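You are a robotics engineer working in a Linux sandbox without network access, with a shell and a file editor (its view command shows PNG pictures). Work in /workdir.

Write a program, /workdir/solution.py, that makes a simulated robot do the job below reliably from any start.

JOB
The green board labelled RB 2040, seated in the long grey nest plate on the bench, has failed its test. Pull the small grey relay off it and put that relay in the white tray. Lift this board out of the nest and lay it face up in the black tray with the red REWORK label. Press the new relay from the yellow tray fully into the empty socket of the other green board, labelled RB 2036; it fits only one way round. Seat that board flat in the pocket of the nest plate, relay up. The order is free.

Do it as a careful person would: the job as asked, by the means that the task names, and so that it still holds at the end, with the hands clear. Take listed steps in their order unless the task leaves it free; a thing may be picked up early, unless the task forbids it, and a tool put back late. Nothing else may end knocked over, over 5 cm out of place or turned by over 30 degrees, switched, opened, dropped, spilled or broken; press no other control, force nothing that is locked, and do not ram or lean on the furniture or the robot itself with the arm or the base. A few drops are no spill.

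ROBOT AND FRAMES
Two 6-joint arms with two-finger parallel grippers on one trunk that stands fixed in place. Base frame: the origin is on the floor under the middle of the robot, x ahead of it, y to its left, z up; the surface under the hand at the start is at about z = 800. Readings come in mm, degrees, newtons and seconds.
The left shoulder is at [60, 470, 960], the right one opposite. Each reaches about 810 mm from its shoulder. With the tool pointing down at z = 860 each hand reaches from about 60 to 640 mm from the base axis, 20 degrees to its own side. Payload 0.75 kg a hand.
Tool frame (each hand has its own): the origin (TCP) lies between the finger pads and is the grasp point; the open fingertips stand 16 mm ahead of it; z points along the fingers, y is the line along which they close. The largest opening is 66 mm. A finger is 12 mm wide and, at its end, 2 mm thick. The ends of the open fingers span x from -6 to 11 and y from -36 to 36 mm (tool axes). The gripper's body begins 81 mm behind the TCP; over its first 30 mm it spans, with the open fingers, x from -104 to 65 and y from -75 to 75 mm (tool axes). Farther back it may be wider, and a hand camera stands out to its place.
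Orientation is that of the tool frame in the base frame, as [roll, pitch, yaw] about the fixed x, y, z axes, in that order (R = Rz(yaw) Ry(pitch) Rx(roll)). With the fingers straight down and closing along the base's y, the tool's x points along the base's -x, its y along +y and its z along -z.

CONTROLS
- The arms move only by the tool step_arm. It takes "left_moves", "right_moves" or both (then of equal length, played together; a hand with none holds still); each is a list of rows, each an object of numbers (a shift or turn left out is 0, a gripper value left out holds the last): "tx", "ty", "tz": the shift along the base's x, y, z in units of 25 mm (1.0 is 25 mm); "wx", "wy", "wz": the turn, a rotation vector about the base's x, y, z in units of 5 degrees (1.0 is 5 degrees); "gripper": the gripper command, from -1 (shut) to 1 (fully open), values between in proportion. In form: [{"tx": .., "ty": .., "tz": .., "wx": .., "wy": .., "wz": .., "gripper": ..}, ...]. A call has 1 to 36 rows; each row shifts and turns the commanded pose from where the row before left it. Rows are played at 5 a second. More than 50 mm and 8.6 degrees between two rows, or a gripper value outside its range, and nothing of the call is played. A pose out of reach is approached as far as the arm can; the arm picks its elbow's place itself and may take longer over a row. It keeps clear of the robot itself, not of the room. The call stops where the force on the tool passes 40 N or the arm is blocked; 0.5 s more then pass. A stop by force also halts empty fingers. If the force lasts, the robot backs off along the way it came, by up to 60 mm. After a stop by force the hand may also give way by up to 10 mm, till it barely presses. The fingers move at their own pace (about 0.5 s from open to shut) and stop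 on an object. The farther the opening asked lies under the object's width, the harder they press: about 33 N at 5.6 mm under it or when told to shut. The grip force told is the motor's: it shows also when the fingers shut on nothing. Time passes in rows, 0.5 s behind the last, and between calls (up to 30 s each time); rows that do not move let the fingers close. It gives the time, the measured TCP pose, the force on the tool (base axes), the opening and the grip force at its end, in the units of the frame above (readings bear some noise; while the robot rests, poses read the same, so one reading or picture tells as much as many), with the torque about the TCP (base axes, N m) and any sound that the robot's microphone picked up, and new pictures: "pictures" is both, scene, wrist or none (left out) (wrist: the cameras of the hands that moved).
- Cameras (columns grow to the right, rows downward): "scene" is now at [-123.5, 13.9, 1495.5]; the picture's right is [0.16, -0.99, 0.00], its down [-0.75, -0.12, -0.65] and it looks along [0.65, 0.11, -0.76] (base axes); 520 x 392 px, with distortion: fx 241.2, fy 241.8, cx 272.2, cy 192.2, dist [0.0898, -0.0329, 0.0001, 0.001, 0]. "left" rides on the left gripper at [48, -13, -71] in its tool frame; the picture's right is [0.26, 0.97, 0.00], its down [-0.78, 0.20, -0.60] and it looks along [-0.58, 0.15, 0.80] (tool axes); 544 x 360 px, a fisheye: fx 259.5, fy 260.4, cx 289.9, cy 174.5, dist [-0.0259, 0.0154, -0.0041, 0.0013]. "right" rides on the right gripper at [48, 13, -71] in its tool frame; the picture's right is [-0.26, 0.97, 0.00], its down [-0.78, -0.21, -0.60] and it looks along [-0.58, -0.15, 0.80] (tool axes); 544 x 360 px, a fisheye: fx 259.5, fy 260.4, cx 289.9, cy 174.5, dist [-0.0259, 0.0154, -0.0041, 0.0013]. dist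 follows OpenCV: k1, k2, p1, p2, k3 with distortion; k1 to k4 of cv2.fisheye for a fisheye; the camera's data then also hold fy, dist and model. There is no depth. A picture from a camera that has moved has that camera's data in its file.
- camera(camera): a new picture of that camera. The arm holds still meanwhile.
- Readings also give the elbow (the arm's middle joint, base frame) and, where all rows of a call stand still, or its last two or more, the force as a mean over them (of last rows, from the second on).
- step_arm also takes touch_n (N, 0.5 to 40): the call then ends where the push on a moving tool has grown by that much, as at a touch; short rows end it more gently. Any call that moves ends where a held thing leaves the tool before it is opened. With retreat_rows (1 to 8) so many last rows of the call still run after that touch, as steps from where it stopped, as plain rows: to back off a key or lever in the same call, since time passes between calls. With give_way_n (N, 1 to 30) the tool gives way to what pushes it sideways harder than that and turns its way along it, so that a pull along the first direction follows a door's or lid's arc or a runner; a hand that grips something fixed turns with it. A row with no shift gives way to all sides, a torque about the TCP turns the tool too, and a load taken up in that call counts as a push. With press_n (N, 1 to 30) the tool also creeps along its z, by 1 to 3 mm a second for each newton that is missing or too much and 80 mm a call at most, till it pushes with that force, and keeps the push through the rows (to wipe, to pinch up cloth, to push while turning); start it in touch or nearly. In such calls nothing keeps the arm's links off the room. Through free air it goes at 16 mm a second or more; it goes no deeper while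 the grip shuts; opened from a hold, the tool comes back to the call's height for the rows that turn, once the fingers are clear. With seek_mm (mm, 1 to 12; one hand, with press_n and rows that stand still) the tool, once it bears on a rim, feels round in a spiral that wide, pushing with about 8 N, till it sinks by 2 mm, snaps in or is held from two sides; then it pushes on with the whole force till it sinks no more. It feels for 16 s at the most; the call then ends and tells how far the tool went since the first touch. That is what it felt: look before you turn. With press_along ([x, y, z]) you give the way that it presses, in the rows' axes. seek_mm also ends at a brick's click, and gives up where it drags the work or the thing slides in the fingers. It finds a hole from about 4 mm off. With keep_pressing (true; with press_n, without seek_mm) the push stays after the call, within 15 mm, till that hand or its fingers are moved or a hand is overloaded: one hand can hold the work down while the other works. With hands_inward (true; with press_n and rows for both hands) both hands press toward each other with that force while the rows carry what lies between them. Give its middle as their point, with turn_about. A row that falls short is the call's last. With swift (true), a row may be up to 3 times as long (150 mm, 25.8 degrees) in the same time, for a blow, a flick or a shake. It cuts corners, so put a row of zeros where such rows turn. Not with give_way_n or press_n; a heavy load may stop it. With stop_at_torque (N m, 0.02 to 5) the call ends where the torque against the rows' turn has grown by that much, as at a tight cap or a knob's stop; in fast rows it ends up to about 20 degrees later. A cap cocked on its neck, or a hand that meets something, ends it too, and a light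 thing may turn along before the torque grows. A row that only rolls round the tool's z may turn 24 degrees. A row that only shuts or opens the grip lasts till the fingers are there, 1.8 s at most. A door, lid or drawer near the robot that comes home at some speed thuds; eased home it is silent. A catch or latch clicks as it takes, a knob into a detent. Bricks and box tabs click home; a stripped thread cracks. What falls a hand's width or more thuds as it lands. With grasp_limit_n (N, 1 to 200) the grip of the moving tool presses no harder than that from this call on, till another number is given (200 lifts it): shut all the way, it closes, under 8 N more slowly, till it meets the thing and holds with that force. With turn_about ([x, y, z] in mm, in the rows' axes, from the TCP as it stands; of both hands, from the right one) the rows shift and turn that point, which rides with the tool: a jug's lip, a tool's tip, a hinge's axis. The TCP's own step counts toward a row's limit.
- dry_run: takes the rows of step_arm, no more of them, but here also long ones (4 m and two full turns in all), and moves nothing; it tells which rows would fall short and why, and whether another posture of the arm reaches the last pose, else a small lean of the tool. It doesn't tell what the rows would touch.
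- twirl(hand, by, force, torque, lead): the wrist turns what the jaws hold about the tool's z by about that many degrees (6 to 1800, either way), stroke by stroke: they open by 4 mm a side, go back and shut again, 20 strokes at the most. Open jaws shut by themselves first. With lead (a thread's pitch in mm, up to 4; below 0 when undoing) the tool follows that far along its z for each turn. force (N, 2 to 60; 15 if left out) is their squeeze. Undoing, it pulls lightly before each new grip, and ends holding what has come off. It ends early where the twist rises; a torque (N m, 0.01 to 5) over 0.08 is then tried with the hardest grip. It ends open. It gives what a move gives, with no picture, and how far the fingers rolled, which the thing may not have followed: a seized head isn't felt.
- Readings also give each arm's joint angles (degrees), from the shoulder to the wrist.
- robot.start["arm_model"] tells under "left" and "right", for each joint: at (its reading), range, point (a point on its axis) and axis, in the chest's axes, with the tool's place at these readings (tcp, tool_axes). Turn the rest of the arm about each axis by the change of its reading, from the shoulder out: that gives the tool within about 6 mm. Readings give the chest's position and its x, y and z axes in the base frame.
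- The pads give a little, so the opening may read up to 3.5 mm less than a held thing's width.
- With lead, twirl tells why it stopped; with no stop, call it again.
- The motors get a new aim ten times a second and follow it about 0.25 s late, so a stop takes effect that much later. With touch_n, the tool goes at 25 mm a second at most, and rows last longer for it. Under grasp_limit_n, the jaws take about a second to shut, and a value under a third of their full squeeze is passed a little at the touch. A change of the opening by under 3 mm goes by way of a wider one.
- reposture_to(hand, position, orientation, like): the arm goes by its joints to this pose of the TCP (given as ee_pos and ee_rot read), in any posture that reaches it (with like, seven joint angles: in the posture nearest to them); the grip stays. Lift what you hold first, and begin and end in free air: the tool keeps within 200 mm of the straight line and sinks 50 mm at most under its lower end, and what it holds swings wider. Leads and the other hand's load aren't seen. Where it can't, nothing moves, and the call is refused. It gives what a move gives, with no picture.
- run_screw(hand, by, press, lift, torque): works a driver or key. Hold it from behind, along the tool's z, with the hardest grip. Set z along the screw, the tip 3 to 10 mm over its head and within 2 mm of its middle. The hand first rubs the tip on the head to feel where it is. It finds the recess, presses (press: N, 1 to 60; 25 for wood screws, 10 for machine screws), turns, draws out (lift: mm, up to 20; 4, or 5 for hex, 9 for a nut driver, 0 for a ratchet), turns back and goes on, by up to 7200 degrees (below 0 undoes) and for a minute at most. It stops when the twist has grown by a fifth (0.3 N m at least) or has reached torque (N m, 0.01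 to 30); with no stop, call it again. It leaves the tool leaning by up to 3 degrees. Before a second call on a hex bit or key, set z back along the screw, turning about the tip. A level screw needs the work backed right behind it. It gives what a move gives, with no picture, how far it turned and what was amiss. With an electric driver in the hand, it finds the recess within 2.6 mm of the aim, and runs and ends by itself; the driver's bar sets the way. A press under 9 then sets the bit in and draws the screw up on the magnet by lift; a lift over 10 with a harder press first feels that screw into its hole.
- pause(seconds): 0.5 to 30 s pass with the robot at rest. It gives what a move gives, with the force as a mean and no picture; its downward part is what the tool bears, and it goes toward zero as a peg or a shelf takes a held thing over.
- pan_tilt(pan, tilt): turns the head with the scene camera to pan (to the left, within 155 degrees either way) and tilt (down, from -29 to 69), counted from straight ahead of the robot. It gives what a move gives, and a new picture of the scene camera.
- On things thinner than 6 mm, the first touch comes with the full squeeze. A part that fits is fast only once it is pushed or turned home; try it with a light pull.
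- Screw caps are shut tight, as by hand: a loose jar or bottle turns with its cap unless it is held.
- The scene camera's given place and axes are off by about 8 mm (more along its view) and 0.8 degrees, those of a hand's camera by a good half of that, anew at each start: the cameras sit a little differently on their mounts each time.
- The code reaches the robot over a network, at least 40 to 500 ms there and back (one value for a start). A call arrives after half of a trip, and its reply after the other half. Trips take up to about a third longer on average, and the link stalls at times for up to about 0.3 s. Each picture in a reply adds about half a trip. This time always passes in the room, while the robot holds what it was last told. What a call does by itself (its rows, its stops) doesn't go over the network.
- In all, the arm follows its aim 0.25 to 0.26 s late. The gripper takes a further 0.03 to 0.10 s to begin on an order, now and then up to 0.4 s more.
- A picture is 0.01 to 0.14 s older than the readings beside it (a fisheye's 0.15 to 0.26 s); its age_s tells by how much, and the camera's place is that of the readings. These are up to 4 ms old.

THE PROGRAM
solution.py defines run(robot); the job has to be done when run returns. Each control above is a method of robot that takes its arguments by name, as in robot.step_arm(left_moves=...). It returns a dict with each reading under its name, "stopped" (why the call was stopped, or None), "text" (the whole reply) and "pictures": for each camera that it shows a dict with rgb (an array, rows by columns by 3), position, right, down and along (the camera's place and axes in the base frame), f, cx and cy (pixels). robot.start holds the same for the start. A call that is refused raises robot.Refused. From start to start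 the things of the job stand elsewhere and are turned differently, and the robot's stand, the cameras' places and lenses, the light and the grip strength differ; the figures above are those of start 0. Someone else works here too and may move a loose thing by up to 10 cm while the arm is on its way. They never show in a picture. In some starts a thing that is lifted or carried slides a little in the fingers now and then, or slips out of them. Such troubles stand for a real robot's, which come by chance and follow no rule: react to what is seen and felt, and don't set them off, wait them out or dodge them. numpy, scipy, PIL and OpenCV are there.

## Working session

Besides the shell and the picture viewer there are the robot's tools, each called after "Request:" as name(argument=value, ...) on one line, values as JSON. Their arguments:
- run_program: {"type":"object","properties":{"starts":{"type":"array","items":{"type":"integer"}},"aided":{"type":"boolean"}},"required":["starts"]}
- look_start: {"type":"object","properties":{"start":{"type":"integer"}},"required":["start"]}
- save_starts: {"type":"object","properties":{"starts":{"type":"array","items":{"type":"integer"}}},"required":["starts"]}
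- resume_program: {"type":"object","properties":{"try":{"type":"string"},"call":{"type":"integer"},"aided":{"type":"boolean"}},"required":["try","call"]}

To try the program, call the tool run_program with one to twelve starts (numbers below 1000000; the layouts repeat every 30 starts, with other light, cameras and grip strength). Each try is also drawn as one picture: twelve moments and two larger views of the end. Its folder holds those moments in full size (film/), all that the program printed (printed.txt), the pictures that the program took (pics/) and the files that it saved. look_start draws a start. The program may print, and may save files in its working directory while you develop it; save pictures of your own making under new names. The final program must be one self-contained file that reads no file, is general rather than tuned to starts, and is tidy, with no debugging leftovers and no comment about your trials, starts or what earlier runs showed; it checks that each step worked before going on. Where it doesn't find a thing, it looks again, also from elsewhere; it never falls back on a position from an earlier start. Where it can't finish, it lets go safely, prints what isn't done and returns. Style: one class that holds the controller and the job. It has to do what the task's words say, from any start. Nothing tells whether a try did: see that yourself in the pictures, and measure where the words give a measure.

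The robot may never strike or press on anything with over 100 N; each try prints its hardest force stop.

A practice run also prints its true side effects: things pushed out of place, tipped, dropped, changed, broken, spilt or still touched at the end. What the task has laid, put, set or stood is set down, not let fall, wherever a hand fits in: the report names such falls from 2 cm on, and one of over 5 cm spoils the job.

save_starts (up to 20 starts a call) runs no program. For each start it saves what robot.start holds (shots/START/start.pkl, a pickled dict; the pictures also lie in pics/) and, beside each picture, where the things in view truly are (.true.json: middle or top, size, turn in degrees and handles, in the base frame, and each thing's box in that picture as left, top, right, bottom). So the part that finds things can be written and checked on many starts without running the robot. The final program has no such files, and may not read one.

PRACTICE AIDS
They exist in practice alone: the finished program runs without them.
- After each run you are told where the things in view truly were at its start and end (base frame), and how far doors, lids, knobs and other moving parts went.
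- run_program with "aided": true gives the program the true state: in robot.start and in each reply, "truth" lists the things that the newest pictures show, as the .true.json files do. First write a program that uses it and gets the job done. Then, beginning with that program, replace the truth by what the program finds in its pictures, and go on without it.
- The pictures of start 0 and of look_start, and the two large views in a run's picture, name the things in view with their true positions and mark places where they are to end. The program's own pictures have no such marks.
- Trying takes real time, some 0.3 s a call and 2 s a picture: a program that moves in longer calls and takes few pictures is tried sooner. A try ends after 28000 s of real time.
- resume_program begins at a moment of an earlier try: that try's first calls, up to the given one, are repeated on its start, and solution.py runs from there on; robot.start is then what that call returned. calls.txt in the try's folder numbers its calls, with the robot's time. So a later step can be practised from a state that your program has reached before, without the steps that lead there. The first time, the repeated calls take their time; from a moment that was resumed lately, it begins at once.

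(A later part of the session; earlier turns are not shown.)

```bash
cd /workdir; ls; ls dev src; wc -l src/*.py; cat src/c_nest.py
```

```text
__pycache__
build.sh
crop.py
dev
mont.py
mounts.py
old
pics
runs
shots
solution.py
src
start0
tab.py
view
dev:
Ms.pkl
Ms2.pkl
ba0.py
ba1.py
ba2.py
base.py
drop.py
e1.py
e10r.py
e2.py
e3.py
e34.py
e35.py
e36.py
e37.py
e38.py
e39.py
e4.py
e40.py
e5.py
e5r.py
e6r.py
e7r.py
e8r.py
e9r.py
ed.py
fing.py
fuzz.sh
geo.py
hset.pkl
kin.pkl
lay.sh
layouts.py
lib.py
loadset.pkl
logwrap.py
mkset.py
mounts.pkl
moved.pkl
moved.py
pics.py
relset.pkl
replay.py
resume.py
set.pkl
sh.sh
sum.sh
t100.py
t59.py
t92.py
t95.py
t_a.py
t_bias.py
t_bias2.py
t_bload.py
t_board.py
t_clear.py
t_dry.py
t_fr.py
t_fric.py
t_fuzz.py
t_green.py
t_height.py
t_height2.py
t_height3.py
t_height4.py
t_id.py
t_kin.py
t_kp.py
t_lay.py
t_load.py
t_load2.py
t_moved.py
t_nest.py
t_off.py
t_plan.py
t_pop.py
t_pop2.py
t_rel0.py
t_rel1.py
t_rel2.py
t_rel3.py
t_roll.py
t_roll2.py
t_roll3.py
t_scene.py
t_seat.py
t_see.py
t_shape.py
t_spots.py
t_state.py
t_step.py
t_top.py
t_top2.py
t_txt.py
t_white.py
top.npy

src:
a_geom.py
b_fingers.py
c_board.py
c_nest.py
c_relay.py
c_scene.py
d_arm.py
e_grips.py
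m_ctrl.py
n_look.py
o_plan.py
p_job.py
z_run.py
  183 src/a_geom.py
   65 src/b_fingers.py
   99 src/c_board.py
   66 src/c_nest.py
  104 src/c_relay.py
   66 src/c_scene.py
  105 src/d_arm.py
   77 src/e_grips.py
  233 src/m_ctrl.py
  253 src/n_look.py
  185 src/o_plan.py
  327 src/p_job.py
    4 src/z_run.py
 1767 total
# ---------------------------------------------------------------- the nest's pocket
# Nest frame: that of a board seated in the middle of the pocket.

PROBES = grid(8 * np.arange(-4, 5), (-18, -6, 12, 20), [-7.5])
GUIDE_TOP = 1.2                       # height and outline of the guide at a corner
GUIDE = np.array([(57.35, 24.5), (57.35, 42.3), (39.7, 42.3), (39.7, 36.6), (51.6, 36.6), (51.6, 24.5)])


def probe_dots(pic):
    """Pixels of the small dark spots."""
    light = np.log(pic['rgb'][..., 2].astype(np.float32) + 40)
    r = blur(light, 3.6) - blur(light, 1.8)
    return round_peaks(r, (r > 0.06) & (pic['open'] > 0))


def guide_edges():
    """The outlines of the tops of the four corner guides."""
    rows = []
    for a, b in zip(GUIDE, np.roll(GUIDE, -1, 0)):
        x, y = (b - a) / norm(b - a)
        rows += segment((*a, GUIDE_TOP), (x, y, 0), np.arange(1.25, norm(b - a) - 1, 1.25), (y, -x, 0))
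    return np.concatenate([np.array(rows) * mirror for mirror in grid((1, -1), (1, -1), [1])])


def beside_board(pic):
    """The part of a picture that neither the fingers nor a board that was found in it hide."""
    mask = pic['open'].copy()
    if 'board' in pic:
        outline = project(pic, apply(pic['board'], frame_points(BOARD_HALF + 0.3, (0, -BOARD_THICK))))
        terminals = project(pic, apply(pic['board'], grid((-48, -38), (-18, 18), (0, 10))))
        for points in (outline, terminals):
            cv2.fillConvexPoly(mask, cv2.convexHull(np.round(points).astype(np.int32)), 0)
    return cv2.erode(mask, np.ones((3, 3)))


def fit_guides(pic, guess, radius, rise):
    """The pocket's pose in the camera's frame, from the white guides at its corners; None if they do not show."""
    edges, shown, grey = guide_edges(), beside_board(pic), grey_of(pic)
    _, normal = edge_pixels(pic, guess, edges)
    across, up = np.arange(-radius, radius + 0.1, 0.75), np.linspace(-rise, rise, 2 * int(rise / 1.5) + 1)
    trials = np.array([flat(*trial) for trial in grid(across, across, up, (-1, 0, 1))])
    at = project(pic, ball_places(guess @ trials, edges[:, 0]))
    contrast = np.tanh((sample(grey, at - 2.5 * normal) - sample(grey, at + 2.5 * normal)) / 25)
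    seen = guess @ trials[(contrast * sample(shown, at + 2 * normal) * sample(shown, at - 2 * normal)).sum(1).argmax()]
    for reach in (3, 1.5):
        at, normal = edge_pixels(pic, seen, edges)
        step, slope = find_steps(grey, at, -normal, reach)
        used = (slope > 4) & (sample(shown, step) > 0.99)

        def misses(v):
            return ((project(pic, apply(seen @ from_vector(v), edges[used, 0])) - step[used]) * normal[used]).sum(1)

        def prior(v):
            return to_vector(inv(guess) @ seen @ from_vector(v)) / [radius, radius, rise / 4, 0.1, 0.1, 1]

        seen = seen @ from_vector(solve(misses, 6, reach / 3, prior))
    agreeing = abs(edges[used][abs(misses(np.zeros(6))) < 1, 2, :2]).sum(0)
    return seen if agreeing.min() >= 5 and agreeing.sum() > max(20, 0.6 * sample(shown, at).sum()) else None


def in_pocket(board):
    """Whether a board with this pose in the nest's frame lies between the guides with all its corners."""
    corners = apply(board, grid((-50, 50), (-35, 35), [0]))
    return np.all(abs(corners[:, :2]) < (52.2, 37.2)) and corners[:, 2].mean() + corners[:, 2].max() < 2.4
```

```bash
cd /workdir; cat src/p_job.py
```

```text
    # ------------------------------------------------------------ handling things

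    def reach_down(self, hand, goal):
        """Comes down to the goal. A move misses alike each time, so a large miss is allowed for in another go."""
        aim = goal
        for tolerance in (1.6, 1.6, np.inf):
            self.move(hand, aim, 3, free=False)
            miss = self.tips(hand) - apply(goal, TIP)
            if abs(miss).max() < tolerance:
                return
            aim = shift(*np.clip(-0.7 * miss, -3, 3)) @ aim
            self.move(hand, shift(z=13) @ aim, 4, free=False)

    def pick(self, hand, name, grip):
        """Comes down on a thing, looking as it goes, and grips it."""
        width = 2 * abs(grip[:2, 1]) @ self.grips(name)[1]
        planned = self.place[name]
        self.park(OTHER[hand])
        for height in (45, 13):
            goal = shift(z=height) @ self.place[name] @ grip
            if height > 30:
                self.travel(hand, goal, width + 16)
            else:
                self.move(hand, goal, 10)
            if not self.see(hand, name) and tilt_of(planned) < 20:
                raise RuntimeError(f'{name} does not show under the {hand} hand')
            if apart(planned, self.place[name]) > 20 or turn_between(planned, self.place[name]) > 25:
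                raise RuntimeError(f'{name} is no longer where it was')
        self.forget(name)
        for rise in (0, 1.5, 3):
            self.reach_down(hand, shift(z=rise) @ self.place[name] @ grip)
            in_hand = inv(self.tool(hand)) @ self.place[name]
            self.set_fingers(hand, 0)
            if -2.2 < self.gap(hand) - width < 0.6:
                self.held[hand] = dict(name=name, pose=in_hand, width=width)
                return
            self.set_fingers(hand, width + 16)
            self.move(hand, shift(z=13) @ self.tool(hand), 4, free=False)
        raise RuntimeError(f'the {hand} hand did not get hold of {name}')

    def load_pose(self, hand):
        return self.tool(hand) @ self.held[hand]['pose']

    def bring(self, hand, goal, step, **options):
        """Moves the held thing to this pose."""
        self.move(hand, goal @ inv(self.held[hand]['pose']), step, **options)

    def carry(self, hand, goal):
        """Lifts the held thing and takes it to just above the goal."""
        load = self.held[hand]
        ends = self.carry_way(hand, load['name'], load['pose'], self.load_pose(hand), goal)
        if not ends:
            raise RuntimeError(f'there is no clear way for {load["name"]}')
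        self.move(hand, ends[0], 8)
        self.move(hand, ends[1], 20)
        if load['name'] in self.plugged and lacks_green(self.picture(hand), inv(self.mount[hand]) @ load['pose']):
            self.note_unplugged(hand, load['pose'] @ SEATED)
            raise RuntimeError(f'{load["name"]} has come off its board')

    def note_unplugged(self, hand, relay):
        """Notes that a hand that gripped a board by its relay now holds only the relay, at this pose."""
        board = self.held[hand]['name']
        self.plugged.remove(board)
        self.held[hand].update(name=RELAY_OF[board], pose=relay)
        self.forget(board)
        self.forget(RELAY_OF[board])

    def take_over(self, name, spot=None):
        """Brings a thing to above its goal or this spot, by way of the bench if need be; gives hand and goal."""
        for _ in range(10):
            self.locate(name)
            hand, grip, target, final = self.plan_carry(name, self.goals(name) if spot is None else spot[None])
            if hand not in self.held:
                if (hand, name) not in self.first_seen:
                    self.inspect(hand, name)
                    continue
                if final and name == NEW_BOARD:
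                    self.measure_nest(hand, grip)
                    target = self.place['nest']
                self.pick(hand, name, grip)
            self.carry(hand, target)
            if self.look_over():
                if spot is not None:
                    raise RuntimeError('things on the bench have been moved')
            elif final:
                return hand, target
            else:
                self.put_down(hand, target)
        raise RuntimeError(f'{name} does not get nearer to its place')

    def lower(self, hand, goal):
        """Sets the held thing down and tells whether it got there. The arm is soft, so aiming low is gentle."""
        self.see_load(hand)
        self.bring(hand, shift(z=10) @ goal, 8)
        self.bring(hand, shift(z=-4) @ goal, 3, free=False)
        return (self.load_pose(hand) - goal)[2, 3] < 8

    def let_go(self, hand):
        load = self.held.pop(hand)
        self.place[load['name']] = levelled(self.tool(hand) @ load['pose'])
        self.push(hand, 0.5)
        self.set_fingers(hand, load['width'] + 16)
        self.move(hand, shift(z=20) @ self.tool(hand), 5, free=False)
        self.move(hand, shift(z=30) @ self.tool(hand), 15)

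    def put_down(self, hand, goal):
        """Sets the held thing down, lets go, and looks where it has come to lie."""
        name = self.held[hand]['name']
        if not self.lower(hand, goal):
            raise RuntimeError(f'something is in the way of {name}')
        self.let_go(hand)
        if not self.see(hand, name):
            self.inspect(hand, name)

    def fit_into(self, hand, name, seat, offset_of, is_home, clearance):
        """Lowers the held thing onto a seat again and again, allowing for the last miss, till it goes in."""
        lead = np.zeros(2)
        offset_of(hand, self.see_load(hand))
        self.bring(hand, shift(z=17) @ self.place[name] @ seat, 6)
        offset_of(hand, self.see_load(hand))
        for trial in clearance * SEARCH:
            goal = self.place[name] @ shift(*lead + trial) @ seat
            self.bring(hand, shift(z=12) @ goal, 4, free=False)
            self.bring(hand, shift(z=-3) @ goal, 2, free=False)
            offset = offset_of(hand, self.see_load(hand))
            if is_home(offset):
                return
            lead = np.clip(lead + 0.7 * (trial - offset[:2, 3]), -4, 4)
        raise RuntimeError(f'{self.held[hand]["name"]} does not go in')

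    # ------------------------------------------------------------ the old board and its relay

    def hold_board(self, hand, hold, board):
        """Presses the old board down with shut fingers. The arms err differently, so it goes by this hand's view."""
        offset, room = self.way_in(hand, self.place[OLD_BOARD] @ hold, self.tool(OTHER[hand]))
        if room < 8:
            raise RuntimeError(f'the {hand} hand cannot get past the other')
        self.travel(hand, shift(*offset) @ board @ hold, 30)
        self.way_out[hand], self.place[OLD_BOARD] = self.tool(hand), board
        self.move(hand, shift(*offset * (0.15, 0.15, 0.35)) @ board @ hold, 12)
        self.see(hand, OLD_BOARD)
        self.move(hand, shift(z=8) @ self.place[OLD_BOARD] @ hold, 5, opening=0)
        self.move(hand, shift(z=-2) @ self.place[OLD_BOARD] @ hold, 2, free=False)
        if self.tips(hand)[2] - self.place[OLD_BOARD][2, 3] > 11:
            raise RuntimeError(f'the {hand} hand does not get down to the old board')
        self.push(hand, 10)

    def release_board(self, hand):
        out = self.way_out.pop(hand)
        self.push(hand, 0)
        self.move(hand, shift(*(out - self.tool(hand))[:3, 3] * (0.1, 0.1, 0.3)) @ self.tool(hand), 5, free=False)
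        self.move(hand, out, 15)

    def pull_relay(self):
        """Lays the old board where both hands get at it; one holds it down and the other pulls the relay off."""
        spot, puller, grip, hold = self.plan_pull()
        if apart(spot, self.place[OLD_BOARD]) > 1 or turn_between(spot, self.place[OLD_BOARD]) > 1:
            self.put_down(*self.take_over(OLD_BOARD, spot))
        holder = OTHER[puller]
        self.inspect(holder, OLD_BOARD)
        board = self.place[OLD_BOARD]
        self.inspect(puller, OLD_BOARD)
        if apart(board, self.place[OLD_BOARD]) > 30:
            raise RuntimeError('the old board is no longer where it was')
        self.pick(puller, OLD_BOARD, grip)
        self.hold_board(holder, hold, board)
        start = self.tool(puller)
        for rise in (22, 36):
            self.move(puller, shift(z=rise) @ start, 2.5, free=False)
            if (self.tool(puller) - start)[2, 3] > 14:
                break
        else:
            raise RuntimeError('the old relay does not come out')
        relay = self.held[puller]['pose'] @ SEATED
        if 'board' in self.see_load(puller) and norm((self.held[puller]['pose'] @ SEATED - relay)[:3, 3]) < 8:
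            raise RuntimeError('the old board came up with its relay')
        self.note_unplugged(puller, relay)
        self.release_board(holder)
        self.park(holder)

    def remove_old_relay(self):
        if OLD_BOARD in self.plugged:
            self.locate(OLD_BOARD)
        if OLD_BOARD in self.plugged:
            self.pull_relay()
        self.lay_in_tray(OLD_RELAY, 'white')

    def rework_old_board(self):
        self.lay_in_tray(OLD_BOARD, 'black')

    def lay_in_tray(self, name, colour):
        def lies_well():
            if name in BOARDS:
                return self.in_tray(colour, self.place[name], BOARD_AREA) and tilt_of(self.place[name]) < 4
            return self.in_tray(colour, self.place[name])

        self.locate(name)
        if self.holder_of(name) or not lies_well():
            self.put_down(*self.take_over(name))
        if not lies_well():
            raise RuntimeError(f'{name} does not lie well in the {colour} tray')

    # ------------------------------------------------------------ the new relay and its board

    def relay_offset(self, hand, pic):
        """The held relay's pose relative to its seat on the new board, from one picture of both."""
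        self.forget(NEW_BOARD)
        if not self.see(hand, NEW_BOARD, pic):
            raise RuntimeError('the new board is no longer where it was')
        return inv(self.mount[hand] @ pic['board'] @ SEATED) @ self.held[hand]['pose']

    def press_home(self, hand, offset):
        """Presses the relay down if it has entered the socket, and tells whether it then stands a light pull."""
        if offset[2, 3] > 1.6:
            return False
        self.push(hand, 10)
        self.push(hand, 0)
        self.move(hand, shift(z=8) @ self.tool(hand), 3, free=False)
        return self.relay_offset(hand, self.see_load(hand))[2, 3] < 2.5

    def fit_new_relay(self):
        self.locate(NEW_BOARD)
        if NEW_BOARD in self.plugged:
            return
        hand, seat = self.take_over(NEW_RELAY)
        self.fit_into(hand, NEW_BOARD, SEATED, self.relay_offset, lambda offset: self.press_home(hand, offset), 0.6)
        lifted = max(10, (self.load_pose(hand) - seat)[2, 3])
        self.move(hand, shift(z=-lifted) @ self.tool(hand), 3, free=False)
        self.let_go(hand)
        self.forget(NEW_BOARD)
        self.locate(NEW_BOARD)
        if NEW_BOARD not in self.plugged:
            raise RuntimeError('the new relay is not fully home')

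    def measure_nest(self, hand, grip):
        """Looks at the pocket, last in the posture that will seat the board, as the arm's errors depend on it."""
        self.inspect(hand, 'nest')
        self.travel(hand, shift(z=35) @ self.place['nest'] @ grip, WIDE)
        self.see(hand, 'nest')

    def seat_offset(self, hand, pic):
        """The new board's pose relative to the pocket, which is measured anew if its corners show."""
        self.see(hand, 'nest', pic)
        return inv(self.place['nest']) @ (self.load_pose(hand) if hand in self.held else pic['pose'] @ pic['board'])

    def lies_in_pocket(self, hand):
        pics = self.examine(hand, NEW_BOARD)
        offset = mean_pose([self.seat_offset(hand, pic) for pic in pics])
        return in_pocket(offset) and any('nest' in pic for pic in pics)

    def seat_new_board(self):
        if OLD_BOARD in self.missing or apart(self.place[OLD_BOARD], self.place['nest']) < 100:
            raise RuntimeError('the old board is not known to be out of the nest')
        if self.in_nest(self.place[NEW_BOARD]) and self.lies_in_pocket(self.nearest_hand(self.place['nest'])):
            return
        hand, _ = self.take_over(NEW_BOARD)
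        leeway = (shift(z=-0.15 * trial) for trial in range(len(SEARCH)))      # a held board may hide the guides
        self.fit_into(hand, 'nest', pose(), self.seat_offset, lambda offset: in_pocket(next(leeway) @ offset), 1.5)
        self.let_go(hand)
        if not self.lies_in_pocket(hand):
            raise RuntimeError('the new board does not lie flat in the nest')

    # ------------------------------------------------------------ the whole job

    def attempt(self, action, *arguments):
        """Tells whether the action worked. If it did not, everything is to be looked at anew."""
        try:
            action(*arguments)
            return True
        except (RuntimeError, self.robot.Refused, ValueError, LookupError) as trouble:
            print('Trouble:', trouble)
            self.first_seen.clear()
            self.shunned += [self.tool(hand) for hand in HANDS]
            return False

    def set_aside(self, hand):
        """Lays the held thing back if it is still over where it lay flat, and else on a bare spot nearby."""
        load, here = self.held[hand], self.load_pose(hand)
        name = load['name']
        former = [self.resting(name, self.place[name])] if name in self.place and tilt_of(self.place[name]) < 4 else []
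        if not former or apart(former[0], here) > 15:
            spots = np.reshape([*self.free_spots(name), *former], (-1, 4, 4))
            cost = self.carry_costs(hand, name, inv(load['pose'])[None], here[None], spots).ravel()
            if np.isfinite(cost).any():
                self.carry(hand, spots[np.argmin(cost + norm(spots[:, :3, 3] - here[:3, 3], axis=1) / 100)])
        self.lower(hand, self.resting(name, self.load_pose(hand)))

    def clear_hands(self):
        """Sets down what the hands hold, and takes them away."""
        for hand in sorted(HANDS, key=lambda hand: hand not in self.way_out):
            if hand in self.way_out:
                self.attempt(self.release_board, hand)
            for action in (self.set_aside, self.let_go):
                if hand in self.held:
                    self.attempt(action, hand)
            self.attempt(self.park, hand)

    def next_step(self, tries):
        """The thing to deal with next. A board waits for its relay, but a stuck step lets the others clear the way."""
        def turn(name):
            return tries[name] // 2 + 2 * (name in BOARDS and RELAY_OF[name] not in self.finished)

        return min((name for name in tries if name not in self.finished and tries[name] < 8), key=turn, default=None)

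    def work(self):
        steps = {OLD_RELAY: (self.remove_old_relay, 'putting the old relay in the white tray'),
                 OLD_BOARD: (self.rework_old_board, 'laying board RB 2040 in the black tray'),
                 NEW_RELAY: (self.fit_new_relay, 'pressing the new relay into board RB 2036'),
                 NEW_BOARD: (self.seat_new_board, 'seating board RB 2036 in the nest')}
        tries = dict.fromkeys(steps, 0)
        for _ in range(3):
            self.clear_hands()
            surveyed = self.attempt(self.survey)
            if surveyed:
                break
        while surveyed:
            self.clear_hands()
            self.attempt(self.look_over)
            name = self.next_step(tries)
            if name is None:
                break
            tries[name] += 1
            if self.attempt(steps[name][0]):
                self.finished.add(name)
        self.clear_hands()
        for name, (_, what) in steps.items():
            print('Done:' if name in self.finished else 'Not done:', what)
```

```bash
cd /workdir; cat src/n_look.py; cat dev/lib.py dev/sh.sh dev/sum.sh dev/pics.py
```

```text
    # ------------------------------------------------------------ looking with the head

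    def head_picture(self):
        """A picture of the head's camera, with the arms and their loads masked."""
        pic = dict(self.robot.camera(camera='scene')['pictures']['scene'])
        pic['pose'] = shift(*-self.skew) @ given_pose(pic)
        pic['open'] = np.ones(pic['rgb'].shape[:2], np.float32)
        for hand in HANDS:
            chain, tool, balls = self.chain[hand], self.tool(hand), hand_balls(hand)
            joints = chain['shoulder'], self.now[hand + '_elbow'], apply(tool, (0, 0, -chain['hand']))
            parts = list(zip(ball_places(tool, balls), balls[:, 3] + 15))
            parts += [(point, 50) for a, b in zip(joints, joints[1:]) for point in np.linspace(a, b, 9)]
            if hand in self.held and self.held[hand]['name'] in BOARDS:
                parts += [(point, 12) for point in apply(tool @ self.held[hand]['pose'], BOARD_AREA)]
            for point, radius in parts:
                seen = apply(inv(pic['pose']), point)
                centre = tuple(np.round(project(pic, seen)).astype(int).tolist())
                cv2.circle(pic['open'], centre, int(pic['f'] * radius / max(seen[2], 100)) + 1, 0, -1)
        pic['colours'] = colour_maps(pic)
        return pic

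    def head_views(self):
        """Pictures of the bench, first as the head stands and then from other angles."""
        yield self.head_picture()
        for pan in (5, 35, -30, 10):
            self.robot.pan_tilt(pan=pan, tilt=52)
            yield self.head_picture()

    def survey(self):
        """Finds the trays and both boards. The nest lies behind the trays, so its board is the farther one."""
        for pic in self.head_views():
            found = {colour: best_outlines(*outline_scores(pic, colour)) for colour in OUTLINES}
            if all(found[colour] and found[colour][0][1] > 0.52 for colour in TRAYS) and len(found['green']) > 1:
                break
        else:
            raise RuntimeError('the three trays and the two boards are not all in view')
        self.place.update({colour: found[colour][0][0] for colour in TRAYS})
        loose, nested = sorted((place for place, _ in found['green'][:2]), key=lambda place: place[0, 3])
        self.place[NEW_BOARD] = shift(z=BOARD_THICK) @ loose
        eye = pic['pose'][:3, 3] - nested[:3, 3]
        guess = self.place[OLD_BOARD] = self.place['nest'] = shift(*eye * (NESTED - BENCH) / eye[2]) @ nested
        self.locate(OLD_BOARD)
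        if OLD_BOARD not in self.plugged:
            raise RuntimeError('the board in the nest shows no relay')
        change = np.r_[(self.place[OLD_BOARD] - guess)[:2, 3], 0]
        self.skew = self.skew - change
        for name in (*TRAYS, NEW_BOARD):
            self.place[name] = shift(*change) @ self.place[name]
        self.place['nest'] = self.place[OLD_BOARD]
        self.place[NEW_RELAY] = self.resting(NEW_RELAY, self.place['yellow'])

    def has_moved(self, name, scores, yaws):
        """Tells from the scores of its outline whether a tray or a board has moved, and notes where to."""
        before, others = self.place[name], [self.place[other] for other in BOARDS if other != name and name in BOARDS]
        radius = np.inf if name in self.missing else 140
        nearby = [(place, score) for place, score in best_outlines(scores, yaws)
                  if apart(place, before) < radius and all(apart(place, other) > 50 for other in others)]
        stayed = at_places(ndimage.maximum_filter(scores, 17 if name in BOARDS else 7), before[None, :3, 3])[0]
        if not nearby or nearby[0][1] < max(0.45, stayed + 0.12):
            return False
        yaw = yaw_of(before) + wrap(yaw_of(nearby[0][0]) - yaw_of(before), 180)
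        change = flat(*nearby[0][0][:2, 3], before[2, 3], yaw) @ inv(before)
        contents = [thing for thing in (*BOARDS, OLD_RELAY, NEW_RELAY)
                    if name in TRAYS and thing in self.place and self.in_tray(name, self.place[thing])]
        for thing in [name] + contents:
            self.place[thing] = change @ self.place[thing]
            self.forget(thing)
        return True

    def look_over(self):
        """Notes the new places of trays and boards that have been moved; tells whether there are any."""
        pic = self.head_picture()
        self.bare = np.where(top_view(pic, pic['open'], 0) > 0.99, top_view(pic, pic['colours']['bare'], 0), self.bare)
        scores = {colour: outline_scores(pic, colour) for colour in OUTLINES}
        return any([self.has_moved(name, *scores[name if name in TRAYS else 'green'])
                    for name in (*TRAYS, *BOARDS) if not self.holder_of(name)])

    def forget(self, name):
        """Notes that a thing has to be looked at anew."""
        self.finished.discard(name)
        for hand in HANDS:
            self.first_seen.pop((hand, name), None)

    # ------------------------------------------------------------ looking with the hands

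    def picture(self, hand):
        """A picture of the hand's camera, with the camera's true pose and the part not hidden by the fingers."""
        pic = dict(self.robot.camera(camera=hand)['pictures'][hand])
        camera = given_pose(pic)
        self.given[hand].append(inv(self.reading(hand)) @ camera)
        self.read[hand] = camera @ inv(mean_pose(self.given[hand]))
        if hand in self.mount:
            pic['open'] = open_view(pic, self.mount[hand], self.gap(hand))
            pic['pose'] = self.tool(hand) @ self.mount[hand]
        return pic

    def find_mount(self, hand):
        """Measures how the camera sits to the fingers; that needs something bright behind them."""
        pic = self.picture(hand)
        mount, share = fit_mount([(pic, self.gap(hand))], mean_pose(self.given[hand]))
        if share > 0.75:
            self.mount[hand] = mount
        return share > 0.75

    def viewpoints(self, hand, place):
        """Takes the hand to one good view of a thing's top after another, each unlike those before."""
        point = place[:3, 3]
        self.park(OTHER[hand])
        for yaw, x in ((0, 0), (-50, 40), (50, 40), (0, 80)):
            if hand not in self.mount:
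                self.travel(hand, shift(x, 0, -x) @ PARKED[hand] @ spin(z=yaw), WIDE)
                self.find_mount(hand)
        if hand not in self.mount:
            raise RuntimeError(f'the {hand} camera does not show the fingers clearly')
        choices = grid(np.arange(0, 360, 20), (-42, -28, -14, 0, 15), (0, 30, 60, 90), (50, 90))
        views = np.array([flat(*point, yaw) @ hand_at((-back, 0, max(high, CRUISE - point[2])), 0, lean)
                          for yaw, lean, back, high in choices])
        cameras = views @ self.mount[hand]
        sight = point - cameras[:, :3, 3]
        distance = norm(sight, axis=1)
        aside = np.degrees(np.arccos((sight * cameras[:, :3, 2]).sum(1) / distance))
        slant = np.degrees(np.arccos(-sight @ place[:3, 2] / distance))
        cost = self.strain(hand, views, self.obstacles())
        cost += excess(aside, 18) + excess(slant - 35, 12) + excess(distance - 150, 30)
        for _ in range(7):
            if np.isinf(cost.min()):
                return
            view = views[np.argmin(cost + turn_between(views, self.tool(hand)) / 100)]
            cost += 4 * np.exp(-(turn_between(views, view) / 35) ** 2) + 20 * (turn_between(views, view) < 1)
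            self.travel(hand, view, WIDE)
            yield

    def inspect(self, hand, name, count=1):
        """Goes and looks at a thing till it has seen it count times, and the arm is calibrated."""
        pics = []
        for _ in self.viewpoints(hand, self.place[name]):
            pic = self.picture(hand)
            if self.see(hand, name, pic):
                pics.append(pic)
            if len(pics) >= count and (name not in BOARDS or self.calibrated(hand)):
                break
        if not pics:
            self.missing.add(name)
            raise RuntimeError(f'{name} is not to be seen near {np.round(self.place[name][:2, 3])}')
        self.missing.discard(name)
        return pics

    def examine(self, hand, board):
        """Looks at a board from three sides and notes whether its relay is home; gives the pictures."""
        pics, relay = self.inspect(hand, board, 3), RELAY_OF[board]
        heights = [height for height, match in map(relay_height, pics) if match > 0.8]
        if heights and -2 < np.median(heights) < HIGHEST_SEAT[board]:
            self.plugged.add(board)
            self.place.pop(relay, None)
        elif board in self.plugged:
            self.plugged.remove(board)
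            self.place[relay] = self.place[board] @ SEATED
            self.forget(relay)
        return pics

    def locate(self, name):
        """Makes sure that a thing has been seen since it last may have moved."""
        if not self.holder_of(name) and not any((hand, name) in self.first_seen for hand in HANDS):
            look_at = self.examine if name in BOARDS else self.inspect
            look_at(self.nearest_hand(self.place[name]), name)

    def see(self, hand, name, pic=None):
        """Measures where a lying thing is; tells whether it is in view."""
        finder = self.see_board if name in BOARDS else self.see_nest if name == 'nest' else self.see_relay
        return finder(hand, name, pic or self.picture(hand))

    def see_nest(self, hand, name, pic):
        guess = inv(pic['pose']) @ self.place[name]
        seen = fit_guides(pic, guess, 6, 3)
        if seen is None and 'board' not in pic:
            seen = fit_guides(pic, search_marks(pic, PROBES, probe_dots(pic), guess, 120, 40, 1.5, 34)[0], 9, 3)
        if seen is not None:
            pic['nest'], self.place[name] = seen, levelled(pic['pose'] @ seen)
        return seen is not None

    def see_board(self, hand, name, pic):
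        other = self.place[BOARDS[name == OLD_BOARD]]
        leaning = [self.resting(name, self.place[name]) @ shift(z=10) @ lean for lean in leans(15)]
        searches = [(self.place[name], *reach) for reach in ((8, 5), (40, 180), (120, 180))]
        for guess, radius, swing in searches + [(guess, 60, 60) for guess in leaning]:
            seen, count = search_board(pic, inv(pic['pose']) @ guess, radius, swing)
            if count >= (11 if radius < 10 else 14) and apart(pic['pose'] @ seen, other) > 50:
                break
        else:
            return False
        seen, count = settle_board(pic, seen, count)
        board = pic['pose'] @ seen
        pic['board'], rest, trusted = seen, self.resting(name, board), self.calibrated(hand)
        level = tilt_of(board) < 3 and abs(board[2, 3] - rest[2, 3]) < 8 if trusted else tilt_of(self.place[name]) < 3
        first = self.first_seen.get((hand, name))
        if not first or apart(board, self.place[name]) > (6 if trusted else 25):
            first = dict(group=len(self.given[hand]), about=rest if level or trusted else self.place[name])
        if level or not trusted:
            self.sightings[hand].append(dict(first, spread=1 if count > 17 else 2, angles=self.motor_angles(hand),
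                                             board=self.mount[hand] @ seen))
            self.calibrate(hand)
            board = self.tool(hand) @ self.mount[hand] @ seen
        self.place[name], self.first_seen[hand, name] = levelled(board) if level else board, first
        return True

    def see_relay(self, hand, name, pic):
        """Looks for the relay's print nearby, then farther off. One that fell may lean or lie on a side or end."""
        others = [self.place[board] @ SEATED for board in self.plugged]
        others += [self.place[other] for other in RELAY_OF.values() if other != name and other in self.place]

        def search(about, radius, tips):
            found = []
            for tip in tips:
                turns = [spin(z=yaw) @ tip for yaw in range(0, 360, 5)]
                found += search_relays(pic, inv(pic['pose']) @ levelled(about), radius, turns, 3 + radius // 10)
            found = [(seen, match) for seen, match in found
                     if match > 0.86 and all(apart(pic['pose'] @ seen, other) > 12 for other in others)]
            return max(found, key=lambda fit: fit[1] - 0.2 * body_light(pic, fit[0]), default=None)

        guess, upright, tipped = self.place[name], [pose()], leans(90)
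        tiles = [(shift(*corner) @ guess, 32, tipped) for corner in grid((0, 60, -60), (0, 60, -60), [-3])]
        for about, radius, tips in [(guess, 12, upright + tipped), (guess, 110, upright)] + tiles:
            fit = search(about, radius, tips)
            if fit and radius > 12:
                fit = search(pic['pose'] @ fit[0], 4, upright + tipped)
            if fit:
                relay = pic['pose'] @ fit_lean(pic, *fit, (1, 1))[0]
                self.place[name] = levelled(relay) if tilt_of(relay) < 11 else relay
                self.first_seen[hand, name] = dict(about=self.place[name])
                return True
        return False

    def see_load(self, hand):
        """Measures how the held thing lies in the fingers; gives the picture."""
        pic, load = self.picture(hand), self.held[hand]
        guess = inv(self.mount[hand]) @ load['pose']
        if load['name'] in BOARDS:
            for lean in [pose()] + leans(10) + leans(22):
                seen, count = search_board(pic, guess @ SEATED @ lean @ inv(SEATED), 10, 7.5)
                if count >= 10:
                    load['pose'], pic['board'] = self.mount[hand] @ seen, seen
                    break
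        else:
            axis, best = load['pose'][1, :3], (guess, 0.8)          # a relay may pivot between the pads
            for pivot in (0, 10, -10, 20, -20, 30, -30):
                turns = [spin(z=yaw) @ spin(*pivot * axis) for yaw in range(-10, 11, 5)]
                fits = [fit_lean(pic, *fit, axis[:2]) for fit in search_relays(pic, guess, 8, turns, 2)]
                best = max([best] + fits, key=lambda fit: fit[1])
                if best[1] > 0.93:
                    break
            load['pose'] = self.mount[hand] @ best[0]
        return pic

import os;os.environ['OPENBLAS_NUM_THREADS']='1'
import glob,pickle,sys,json,time
sys.path.insert(0,'/workdir')
from mont import mont
_s=''.join(open(_f).read() for _f in sorted(glob.glob('/workdir/src/[a-y]_*.py')));open('/tmp/all.py','w').write(_s);exec(compile(_s,'/tmp/all.py','exec'))
np.set_printoptions(precision=2,suppress=True,linewidth=200)
Trouble=RuntimeError
def load(run): return pickle.load(open(f'/workdir/runs/{run}/log.pkl','rb'))
def gam(im,g=0.65): return (255*(np.clip(im,0,255)/255.)**g).astype('uint8')
def bgr(im): return np.ascontiguousarray(im[...,::-1])
def campose(c): return pose(np.c_[c['right'],c['down'],c['along']],c['position'])
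def tool(o,h): return pose(Rotation.from_euler('xyz',o[h+'_ee_rot'],degrees=True).as_matrix(),o[h+'_ee_pos'])
def ortho(M): return pose(Rotation.from_matrix(M[:3,:3]).as_matrix(),M[:3,3])
def up(c,s=2,g=0.65): return cv2.resize(bgr(gam(c['rgb'],g)),None,fx=s,fy=s,interpolation=cv2.INTER_CUBIC)
def dots(im,uv,s=2,col=(0,0,255),r=1):
    for u in np.reshape(uv,(-1,2)):cv2.circle(im,tuple(np.round((u+.5)*s-.5).astype(int).tolist()),r,col,-1)
def rect(c,M,x0,x1,y0,y1,res,z=0,img=None):
    X,Y=np.meshgrid(np.arange(x0,x1+1e-6,res),np.arange(y1,y0-1e-6,-res))
    return sample(c['rgb'] if img is None else img,project(c,apply(M,np.stack([X,Y,X*0+z],-1))),cv2.INTER_CUBIC)
def plot(series,title='',W=750,H=230):
    im=np.full((H,W,3),255,np.uint8);lo=min(np.nanmin(s) for s in series);hi=max(np.nanmax(s) for s in series)+1e-6
    st=10**np.floor(np.log10((hi-lo)/2));st*=[1,2,5][int((hi-lo)/st>8)+int((hi-lo)/st>16)]
    Y=lambda v:int(H-10-(v-lo)/(hi-lo)*(H-20));n=max(len(s) for s in series);X=lambda i:int(45+i*(W-50)/n)
    for v in np.arange(np.ceil(lo/st)*st,hi,st):cv2.line(im,(45,Y(v)),(W,Y(v)),(220,220,220));cv2.putText(im,'%g'%round(v,3),(0,Y(v)+4),0,.4,(0,0,0))
    for i in range(0,n,10):cv2.line(im,(X(i),0),(X(i),H),(230,230,230))
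    for s,c in zip(series,[(200,0,0),(0,0,220),(0,150,0),(0,150,200),(150,0,150),(0,0,0)]):cv2.polylines(im,[np.array([(X(i),Y(v)) for i,v in enumerate(s)])],False,c,1,cv2.LINE_AA)
    cv2.putText(im,title,(50,14),0,.5,(0,0,0));return im
def handpic(L,k,h=None):
    """picture k with pose/open from the job state after it"""
    o=L[k];h=h or [x for x in HANDS if x in o['pictures']][0];st=pickle.loads(L[min(k+1,len(L)-1)]['state'])
    c=dict(o['pictures'][h]);prev=[p for p in L[:k+1] if h+'_ee_pos' in p][-1]
    if h not in st['mount']: return None
    ch=st['chain'][h];read=given_pose(c)@inv(mean_pose(st['given'][h]))
    c['pose']=forward(ch,inverse(ch,read)+st['offsets'][h])[0]@st['mount'][h];c['open']=open_view(c,st['mount'][h],prev[h+'_finger_gap']);c['st']=st;c['hand']=h
    return c
#!/bin/sh
awk -v a=$2 -v b=$3 '$1>=a && $1<=b' /workdir/runs/$1/dbg.txt | grep -E "${4:-.}" | sed -E 's/ +/ /g; s/\[ ?([^ ]+ [^ ]+ [^ ]+) [^]]*\] F/[\1] F/' | cut -c1-${5:-140}
#!/bin/sh
# short summary of a run batch
for d in /workdir/runs/$1_start*; do echo "== $(basename $d) calls $(tail -1 $d/dbg.txt | cut -d' ' -f1) off $(grep -c relay_offset $d/dbg.txt) seat $(grep -c seat_offset $d/dbg.txt) last $(grep seat_offset $d/dbg.txt | tail -1 | cut -d'>' -f2)"; grep -E "TROUBLE|STOP|NOTE|Error|DROP" $d/dbg.txt | grep -vE "heard (snap|pop)$" | cut -c1-${2:-170} | head -${3:-8}; done
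import sys;sys.path.insert(0,'/workdir/dev')
from lib import *
L=load(sys.argv[1]);ims=[]
for k in map(int,sys.argv[2:]):
    for n,c in L[k].get('pictures',{}).items():
        im=cv2.resize(up(c,1),(544,360) if n!='scene' else (478,360));im=np.pad(im,((0,0),(0,544-im.shape[1]),(0,0)));cv2.putText(im,f'{k} {n}',(2,14),0,.5,(0,255,255));ims.append(im)
while len(ims)%3 and len(ims)>3: ims.append(ims[0]*0)
cv2.imwrite('/workdir/view/a.png',np.vstack([np.hstack(ims[i:i+3]) for i in range(0,len(ims),3)]))
```

```bash
cd /workdir/dev; ./sh.sh 043_start202 115 260 "see|TROUBLE|seat_offset|inspect|nest" 150 | head -90; cat t_nest.py | head -60
```

```text
118 see_load left -> (311.4,289.9,821.9 y-30.2 t0.7) H(-0.2,-0.2,-5.5 y1 p16 r0) 11.60
118 see left NB -> True (293.6,295.1,809.9 y-29.7 t0.0)
125 see left NB -> True (293.0,295.7,800.1 y-29.6 t0.0)
127 see left NB -> True (292.7,295.5,800.4 y-29.5 t0.0)
129 see left NB -> True (292.3,295.7,800.6 y-29.6 t0.0)
133 see left nest -> False (514.4,27.0,810.3 y90.0 t0.0)
135 see left nest -> False (514.4,27.0,810.3 y90.0 t0.0)
137 see left nest -> False (514.4,27.0,810.3 y90.0 t0.0)
139 see left nest -> False (514.4,27.0,810.3 y90.0 t0.0)
141 see left nest -> False (514.4,27.0,810.3 y90.0 t0.0)
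143 see left nest -> False (514.4,27.0,810.3 y90.0 t0.0)
145 see left nest -> False (514.4,27.0,810.3 y90.0 t0.0)
145 TROUBLE seat_new_board nest is not to be seen near [514. 27.]
149 see left NB -> True (293.6,295.8,800.2 y-29.7 t0.0)
151 see left NB -> True (292.5,295.7,800.1 y-29.5 t0.0)
153 see left NB -> True (292.4,295.9,800.1 y-29.6 t0.0)
155 see left nest -> False (514.4,27.0,810.3 y90.0 t0.0)
157 see left nest -> False (514.4,27.0,810.3 y90.0 t0.0)
159 see left nest -> False (514.4,27.0,810.3 y90.0 t0.0)
161 see left nest -> False (514.4,27.0,810.3 y90.0 t0.0)
163 see left nest -> False (514.4,27.0,810.3 y90.0 t0.0)
165 see left nest -> False (514.4,27.0,810.3 y90.0 t0.0)
167 see left nest -> False (514.4,27.0,810.3 y90.0 t0.0)
167 TROUBLE seat_new_board nest is not to be seen near [514. 27.]
171 see left NB -> True (293.4,296.0,800.1 y-29.6 t0.0)
173 see left NB -> True (292.7,295.8,800.0 y-29.6 t0.0)
175 see left NB -> True (292.3,295.9,800.4 y-29.6 t0.0)
177 see left nest -> False (514.4,27.0,810.3 y90.0 t0.0)
179 see left nest -> False (514.4,27.0,810.3 y90.0 t0.0)
182 see left nest -> True (514.5,27.2,810.4 y89.7 t0.0)
185 see left nest -> False (514.5,27.2,810.4 y89.7 t0.0)
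188 see left NB -> True (292.9,295.9,800.8 y-29.5 t0.0)
190 see left NB -> True (292.9,296.0,801.1 y-29.6 t0.0)
200 see_load left -> (514.2,27.1,851.3 y90.2 t1.1) H(17.9,3.7,10.7 y90 p32 r0) 26.70
200 see left nest -> False (514.5,27.2,810.4 y89.7 t0.0)
200 seat_offset left -> (-0.1,0.3,40.9 y0.4 t1.1) 
202 see_load left -> (512.7,30.6,818.1 y89.9 t0.9) H(18.0,3.7,10.7 y90 p32 r0) 26.70
202 see left nest -> False (514.5,27.2,810.4 y89.7 t0.0)
202 seat_offset left -> (3.5,1.8,7.7 y0.2 t0.9) 
205 see_load left -> (515.9,27.2,810.8 y89.7 t0.3) H(18.0,3.7,10.7 y90 p33 r0) 26.70
205 see left nest -> False (514.5,27.2,810.4 y89.7 t0.0)
205 seat_offset left -> (0.1,-1.4,0.5 y-0.0 t0.3) 
211 see left NB -> True (515.0,27.0,810.5 y89.7 t0.0)
213 see left NB -> True (515.2,26.4,810.8 y89.7 t0.0)
216 see left NB -> True (515.6,27.3,810.5 y89.5 t0.0)
216 see left nest -> False (514.5,27.2,810.4 y89.7 t0.0)
216 seat_offset left -> (-0.1,-0.5,0.1 y-0.0 t0.0) 
216 see left nest -> False (514.5,27.2,810.4 y89.7 t0.0)
216 seat_offset left -> (-0.8,-0.7,0.5 y-0.1 t0.1) 
216 see left nest -> False (514.5,27.2,810.4 y89.7 t0.0)
216 seat_offset left -> (0.2,-1.0,-0.0 y-0.2 t0.2) 
216 TROUBLE seat_new_board the new board does not lie flat in the nest
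220 see left NB -> True (515.5,26.7,810.3 y89.5 t0.0)
222 see left NB -> True (514.6,26.8,810.8 y89.5 t0.0)
224 see left NB -> True (515.4,26.9,810.6 y89.6 t0.0)
224 see left nest -> False (514.5,27.2,810.4 y89.7 t0.0)
224 seat_offset left -> (-0.4,-1.0,-0.1 y-0.2 t0.1) 
224 see left nest -> False (514.5,27.2,810.4 y89.7 t0.0)
224 seat_offset left -> (-0.4,-0.1,0.4 y-0.2 t0.2) 
224 see left nest -> False (514.5,27.2,810.4 y89.7 t0.0)
224 seat_offset left -> (-0.2,-0.9,0.3 y-0.1 t0.1) 
226 see left nest -> True (514.4,26.7,810.3 y89.6 t0.0)
228 see left nest -> True (514.6,27.1,810.3 y89.7 t0.0)
230 see left NB -> True (515.1,28.1,810.0 y89.6 t0.0)
232 see left NB -> True (515.2,27.5,810.7 y89.6 t0.0)
239 see_load left -> (514.1,25.4,833.1 y89.8 t0.3) H(17.9,4.4,11.6 y90 p32 r-0) 26.80
239 see left nest -> False (514.6,27.1,810.3 y89.7 t0.0)
239 seat_offset left -> (-1.7,0.4,22.8 y0.1 t0.3) 
241 see_load left -> (514.7,25.9,828.9 y89.5 t0.6) H(17.9,4.5,11.8 y89 p32 r-0) 26.80
241 see left nest -> False (514.6,27.1,810.3 y89.7 t0.0)
241 seat_offset left -> (-1.2,-0.2,18.7 y-0.2 t0.6) 
244 see_load left -> (516.8,24.8,813.9 y89.3 t1.0) H(17.9,4.4,11.8 y90 p32 r-0) 26.80
244 see left nest -> False (514.6,27.1,810.3 y89.7 t0.0)
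244 seat_offset left -> (-2.3,-2.3,3.6 y-0.4 t1.0) 
247 see_load left -> (514.9,26.5,810.7 y89.6 t0.2) H(18.0,4.4,11.9 y90 p32 r0) 26.80
247 see left nest -> False (514.6,27.1,810.3 y89.7 t0.0)
247 seat_offset left -> (-0.5,-0.3,0.4 y-0.1 t0.2) 
253 see left NB -> True (515.2,25.3,810.5 y89.6 t0.0)
255 see left NB -> True (515.0,25.0,810.9 y89.7 t0.0)
257 see left NB -> True (515.4,25.7,810.4 y89.7 t0.0)
257 see left nest -> False (514.6,27.1,810.3 y89.7 t0.0)
257 seat_offset left -> (-1.8,-0.7,0.2 y-0.0 t0.1) 
257 see left nest -> False (514.6,27.1,810.3 y89.7 t0.0)
257 seat_offset left -> (-2.0,-0.5,0.7 y0.1 t0.1) 
257 see left nest -> False (514.6,27.1,810.3 y89.7 t0.0)
257 seat_offset left -> (-1.3,-0.9,0.1 y0.0 t0.2) 
257 TROUBLE seat_new_board the new board does not lie flat in the nest
from lib import *
data=[]
for run in sorted([os.path.dirname(p) for p in glob.glob('../runs/01[2-9]*/log.pkl')]):
  run=os.path.basename(run);L=load(run)
  for k,o in enumerate(L):
    if k and any(h in o.get('pictures',{}) for h in HANDS) and isinstance(o.get('state'),bytes):
        c=handpic(L,k)
        if c is None or 'nest' not in c['st']['place']: continue
        st=c['st'];N=st['place']['nest'];g=inv(c['pose'])@N
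        if norm(g[:3,3])>190 or g[2,3]/norm(g[:3,3])<0.7: continue
        if OLD_BOARD in st['place'] and apart(st['place'][OLD_BOARD],N)<15 and not st['held']:
            b,n=search_board(c,inv(c['pose'])@st['place'][OLD_BOARD],8,5)
            if n<15: continue
            c['board']=b;t=time.time();s,cnt=fit_guides(c,b,3,3);print(run,k,'OB',n,to_vector(inv(b)@s),cnt,'%.2f'%(time.time()-t));data.append((c,s))
        elif 'seat_new_board' in o['stack']:
            if c['hand'] in st['held']: c['board']=inv(st['mount'][c['hand']])@st['held'][c['hand']]['pose']
            elif apart(st['place'][NEW_BOARD],N)<15: c['board']=search_board(c,inv(c['pose'])@st['place'][NEW_BOARD],8,5)[0]
            N=N.copy();N[2,3]=811;g=inv(c['pose'])@N
            t=time.time();s,cnt=fit_guides(c,g,6,3);print(run,k,'N',(c['pose']@s)[:3,3],cnt,'%.2f'%(time.time()-t),to_vector(inv(s)@c['board']) if 'board' in c else '');data.append((c,s))
pickle.dump(data,open('/tmp/nest.pkl','wb'))
```

```bash
cd /workdir/dev; python pics.py 043_start202 133 135 182 211 213 226
```

```text
(no output)
```

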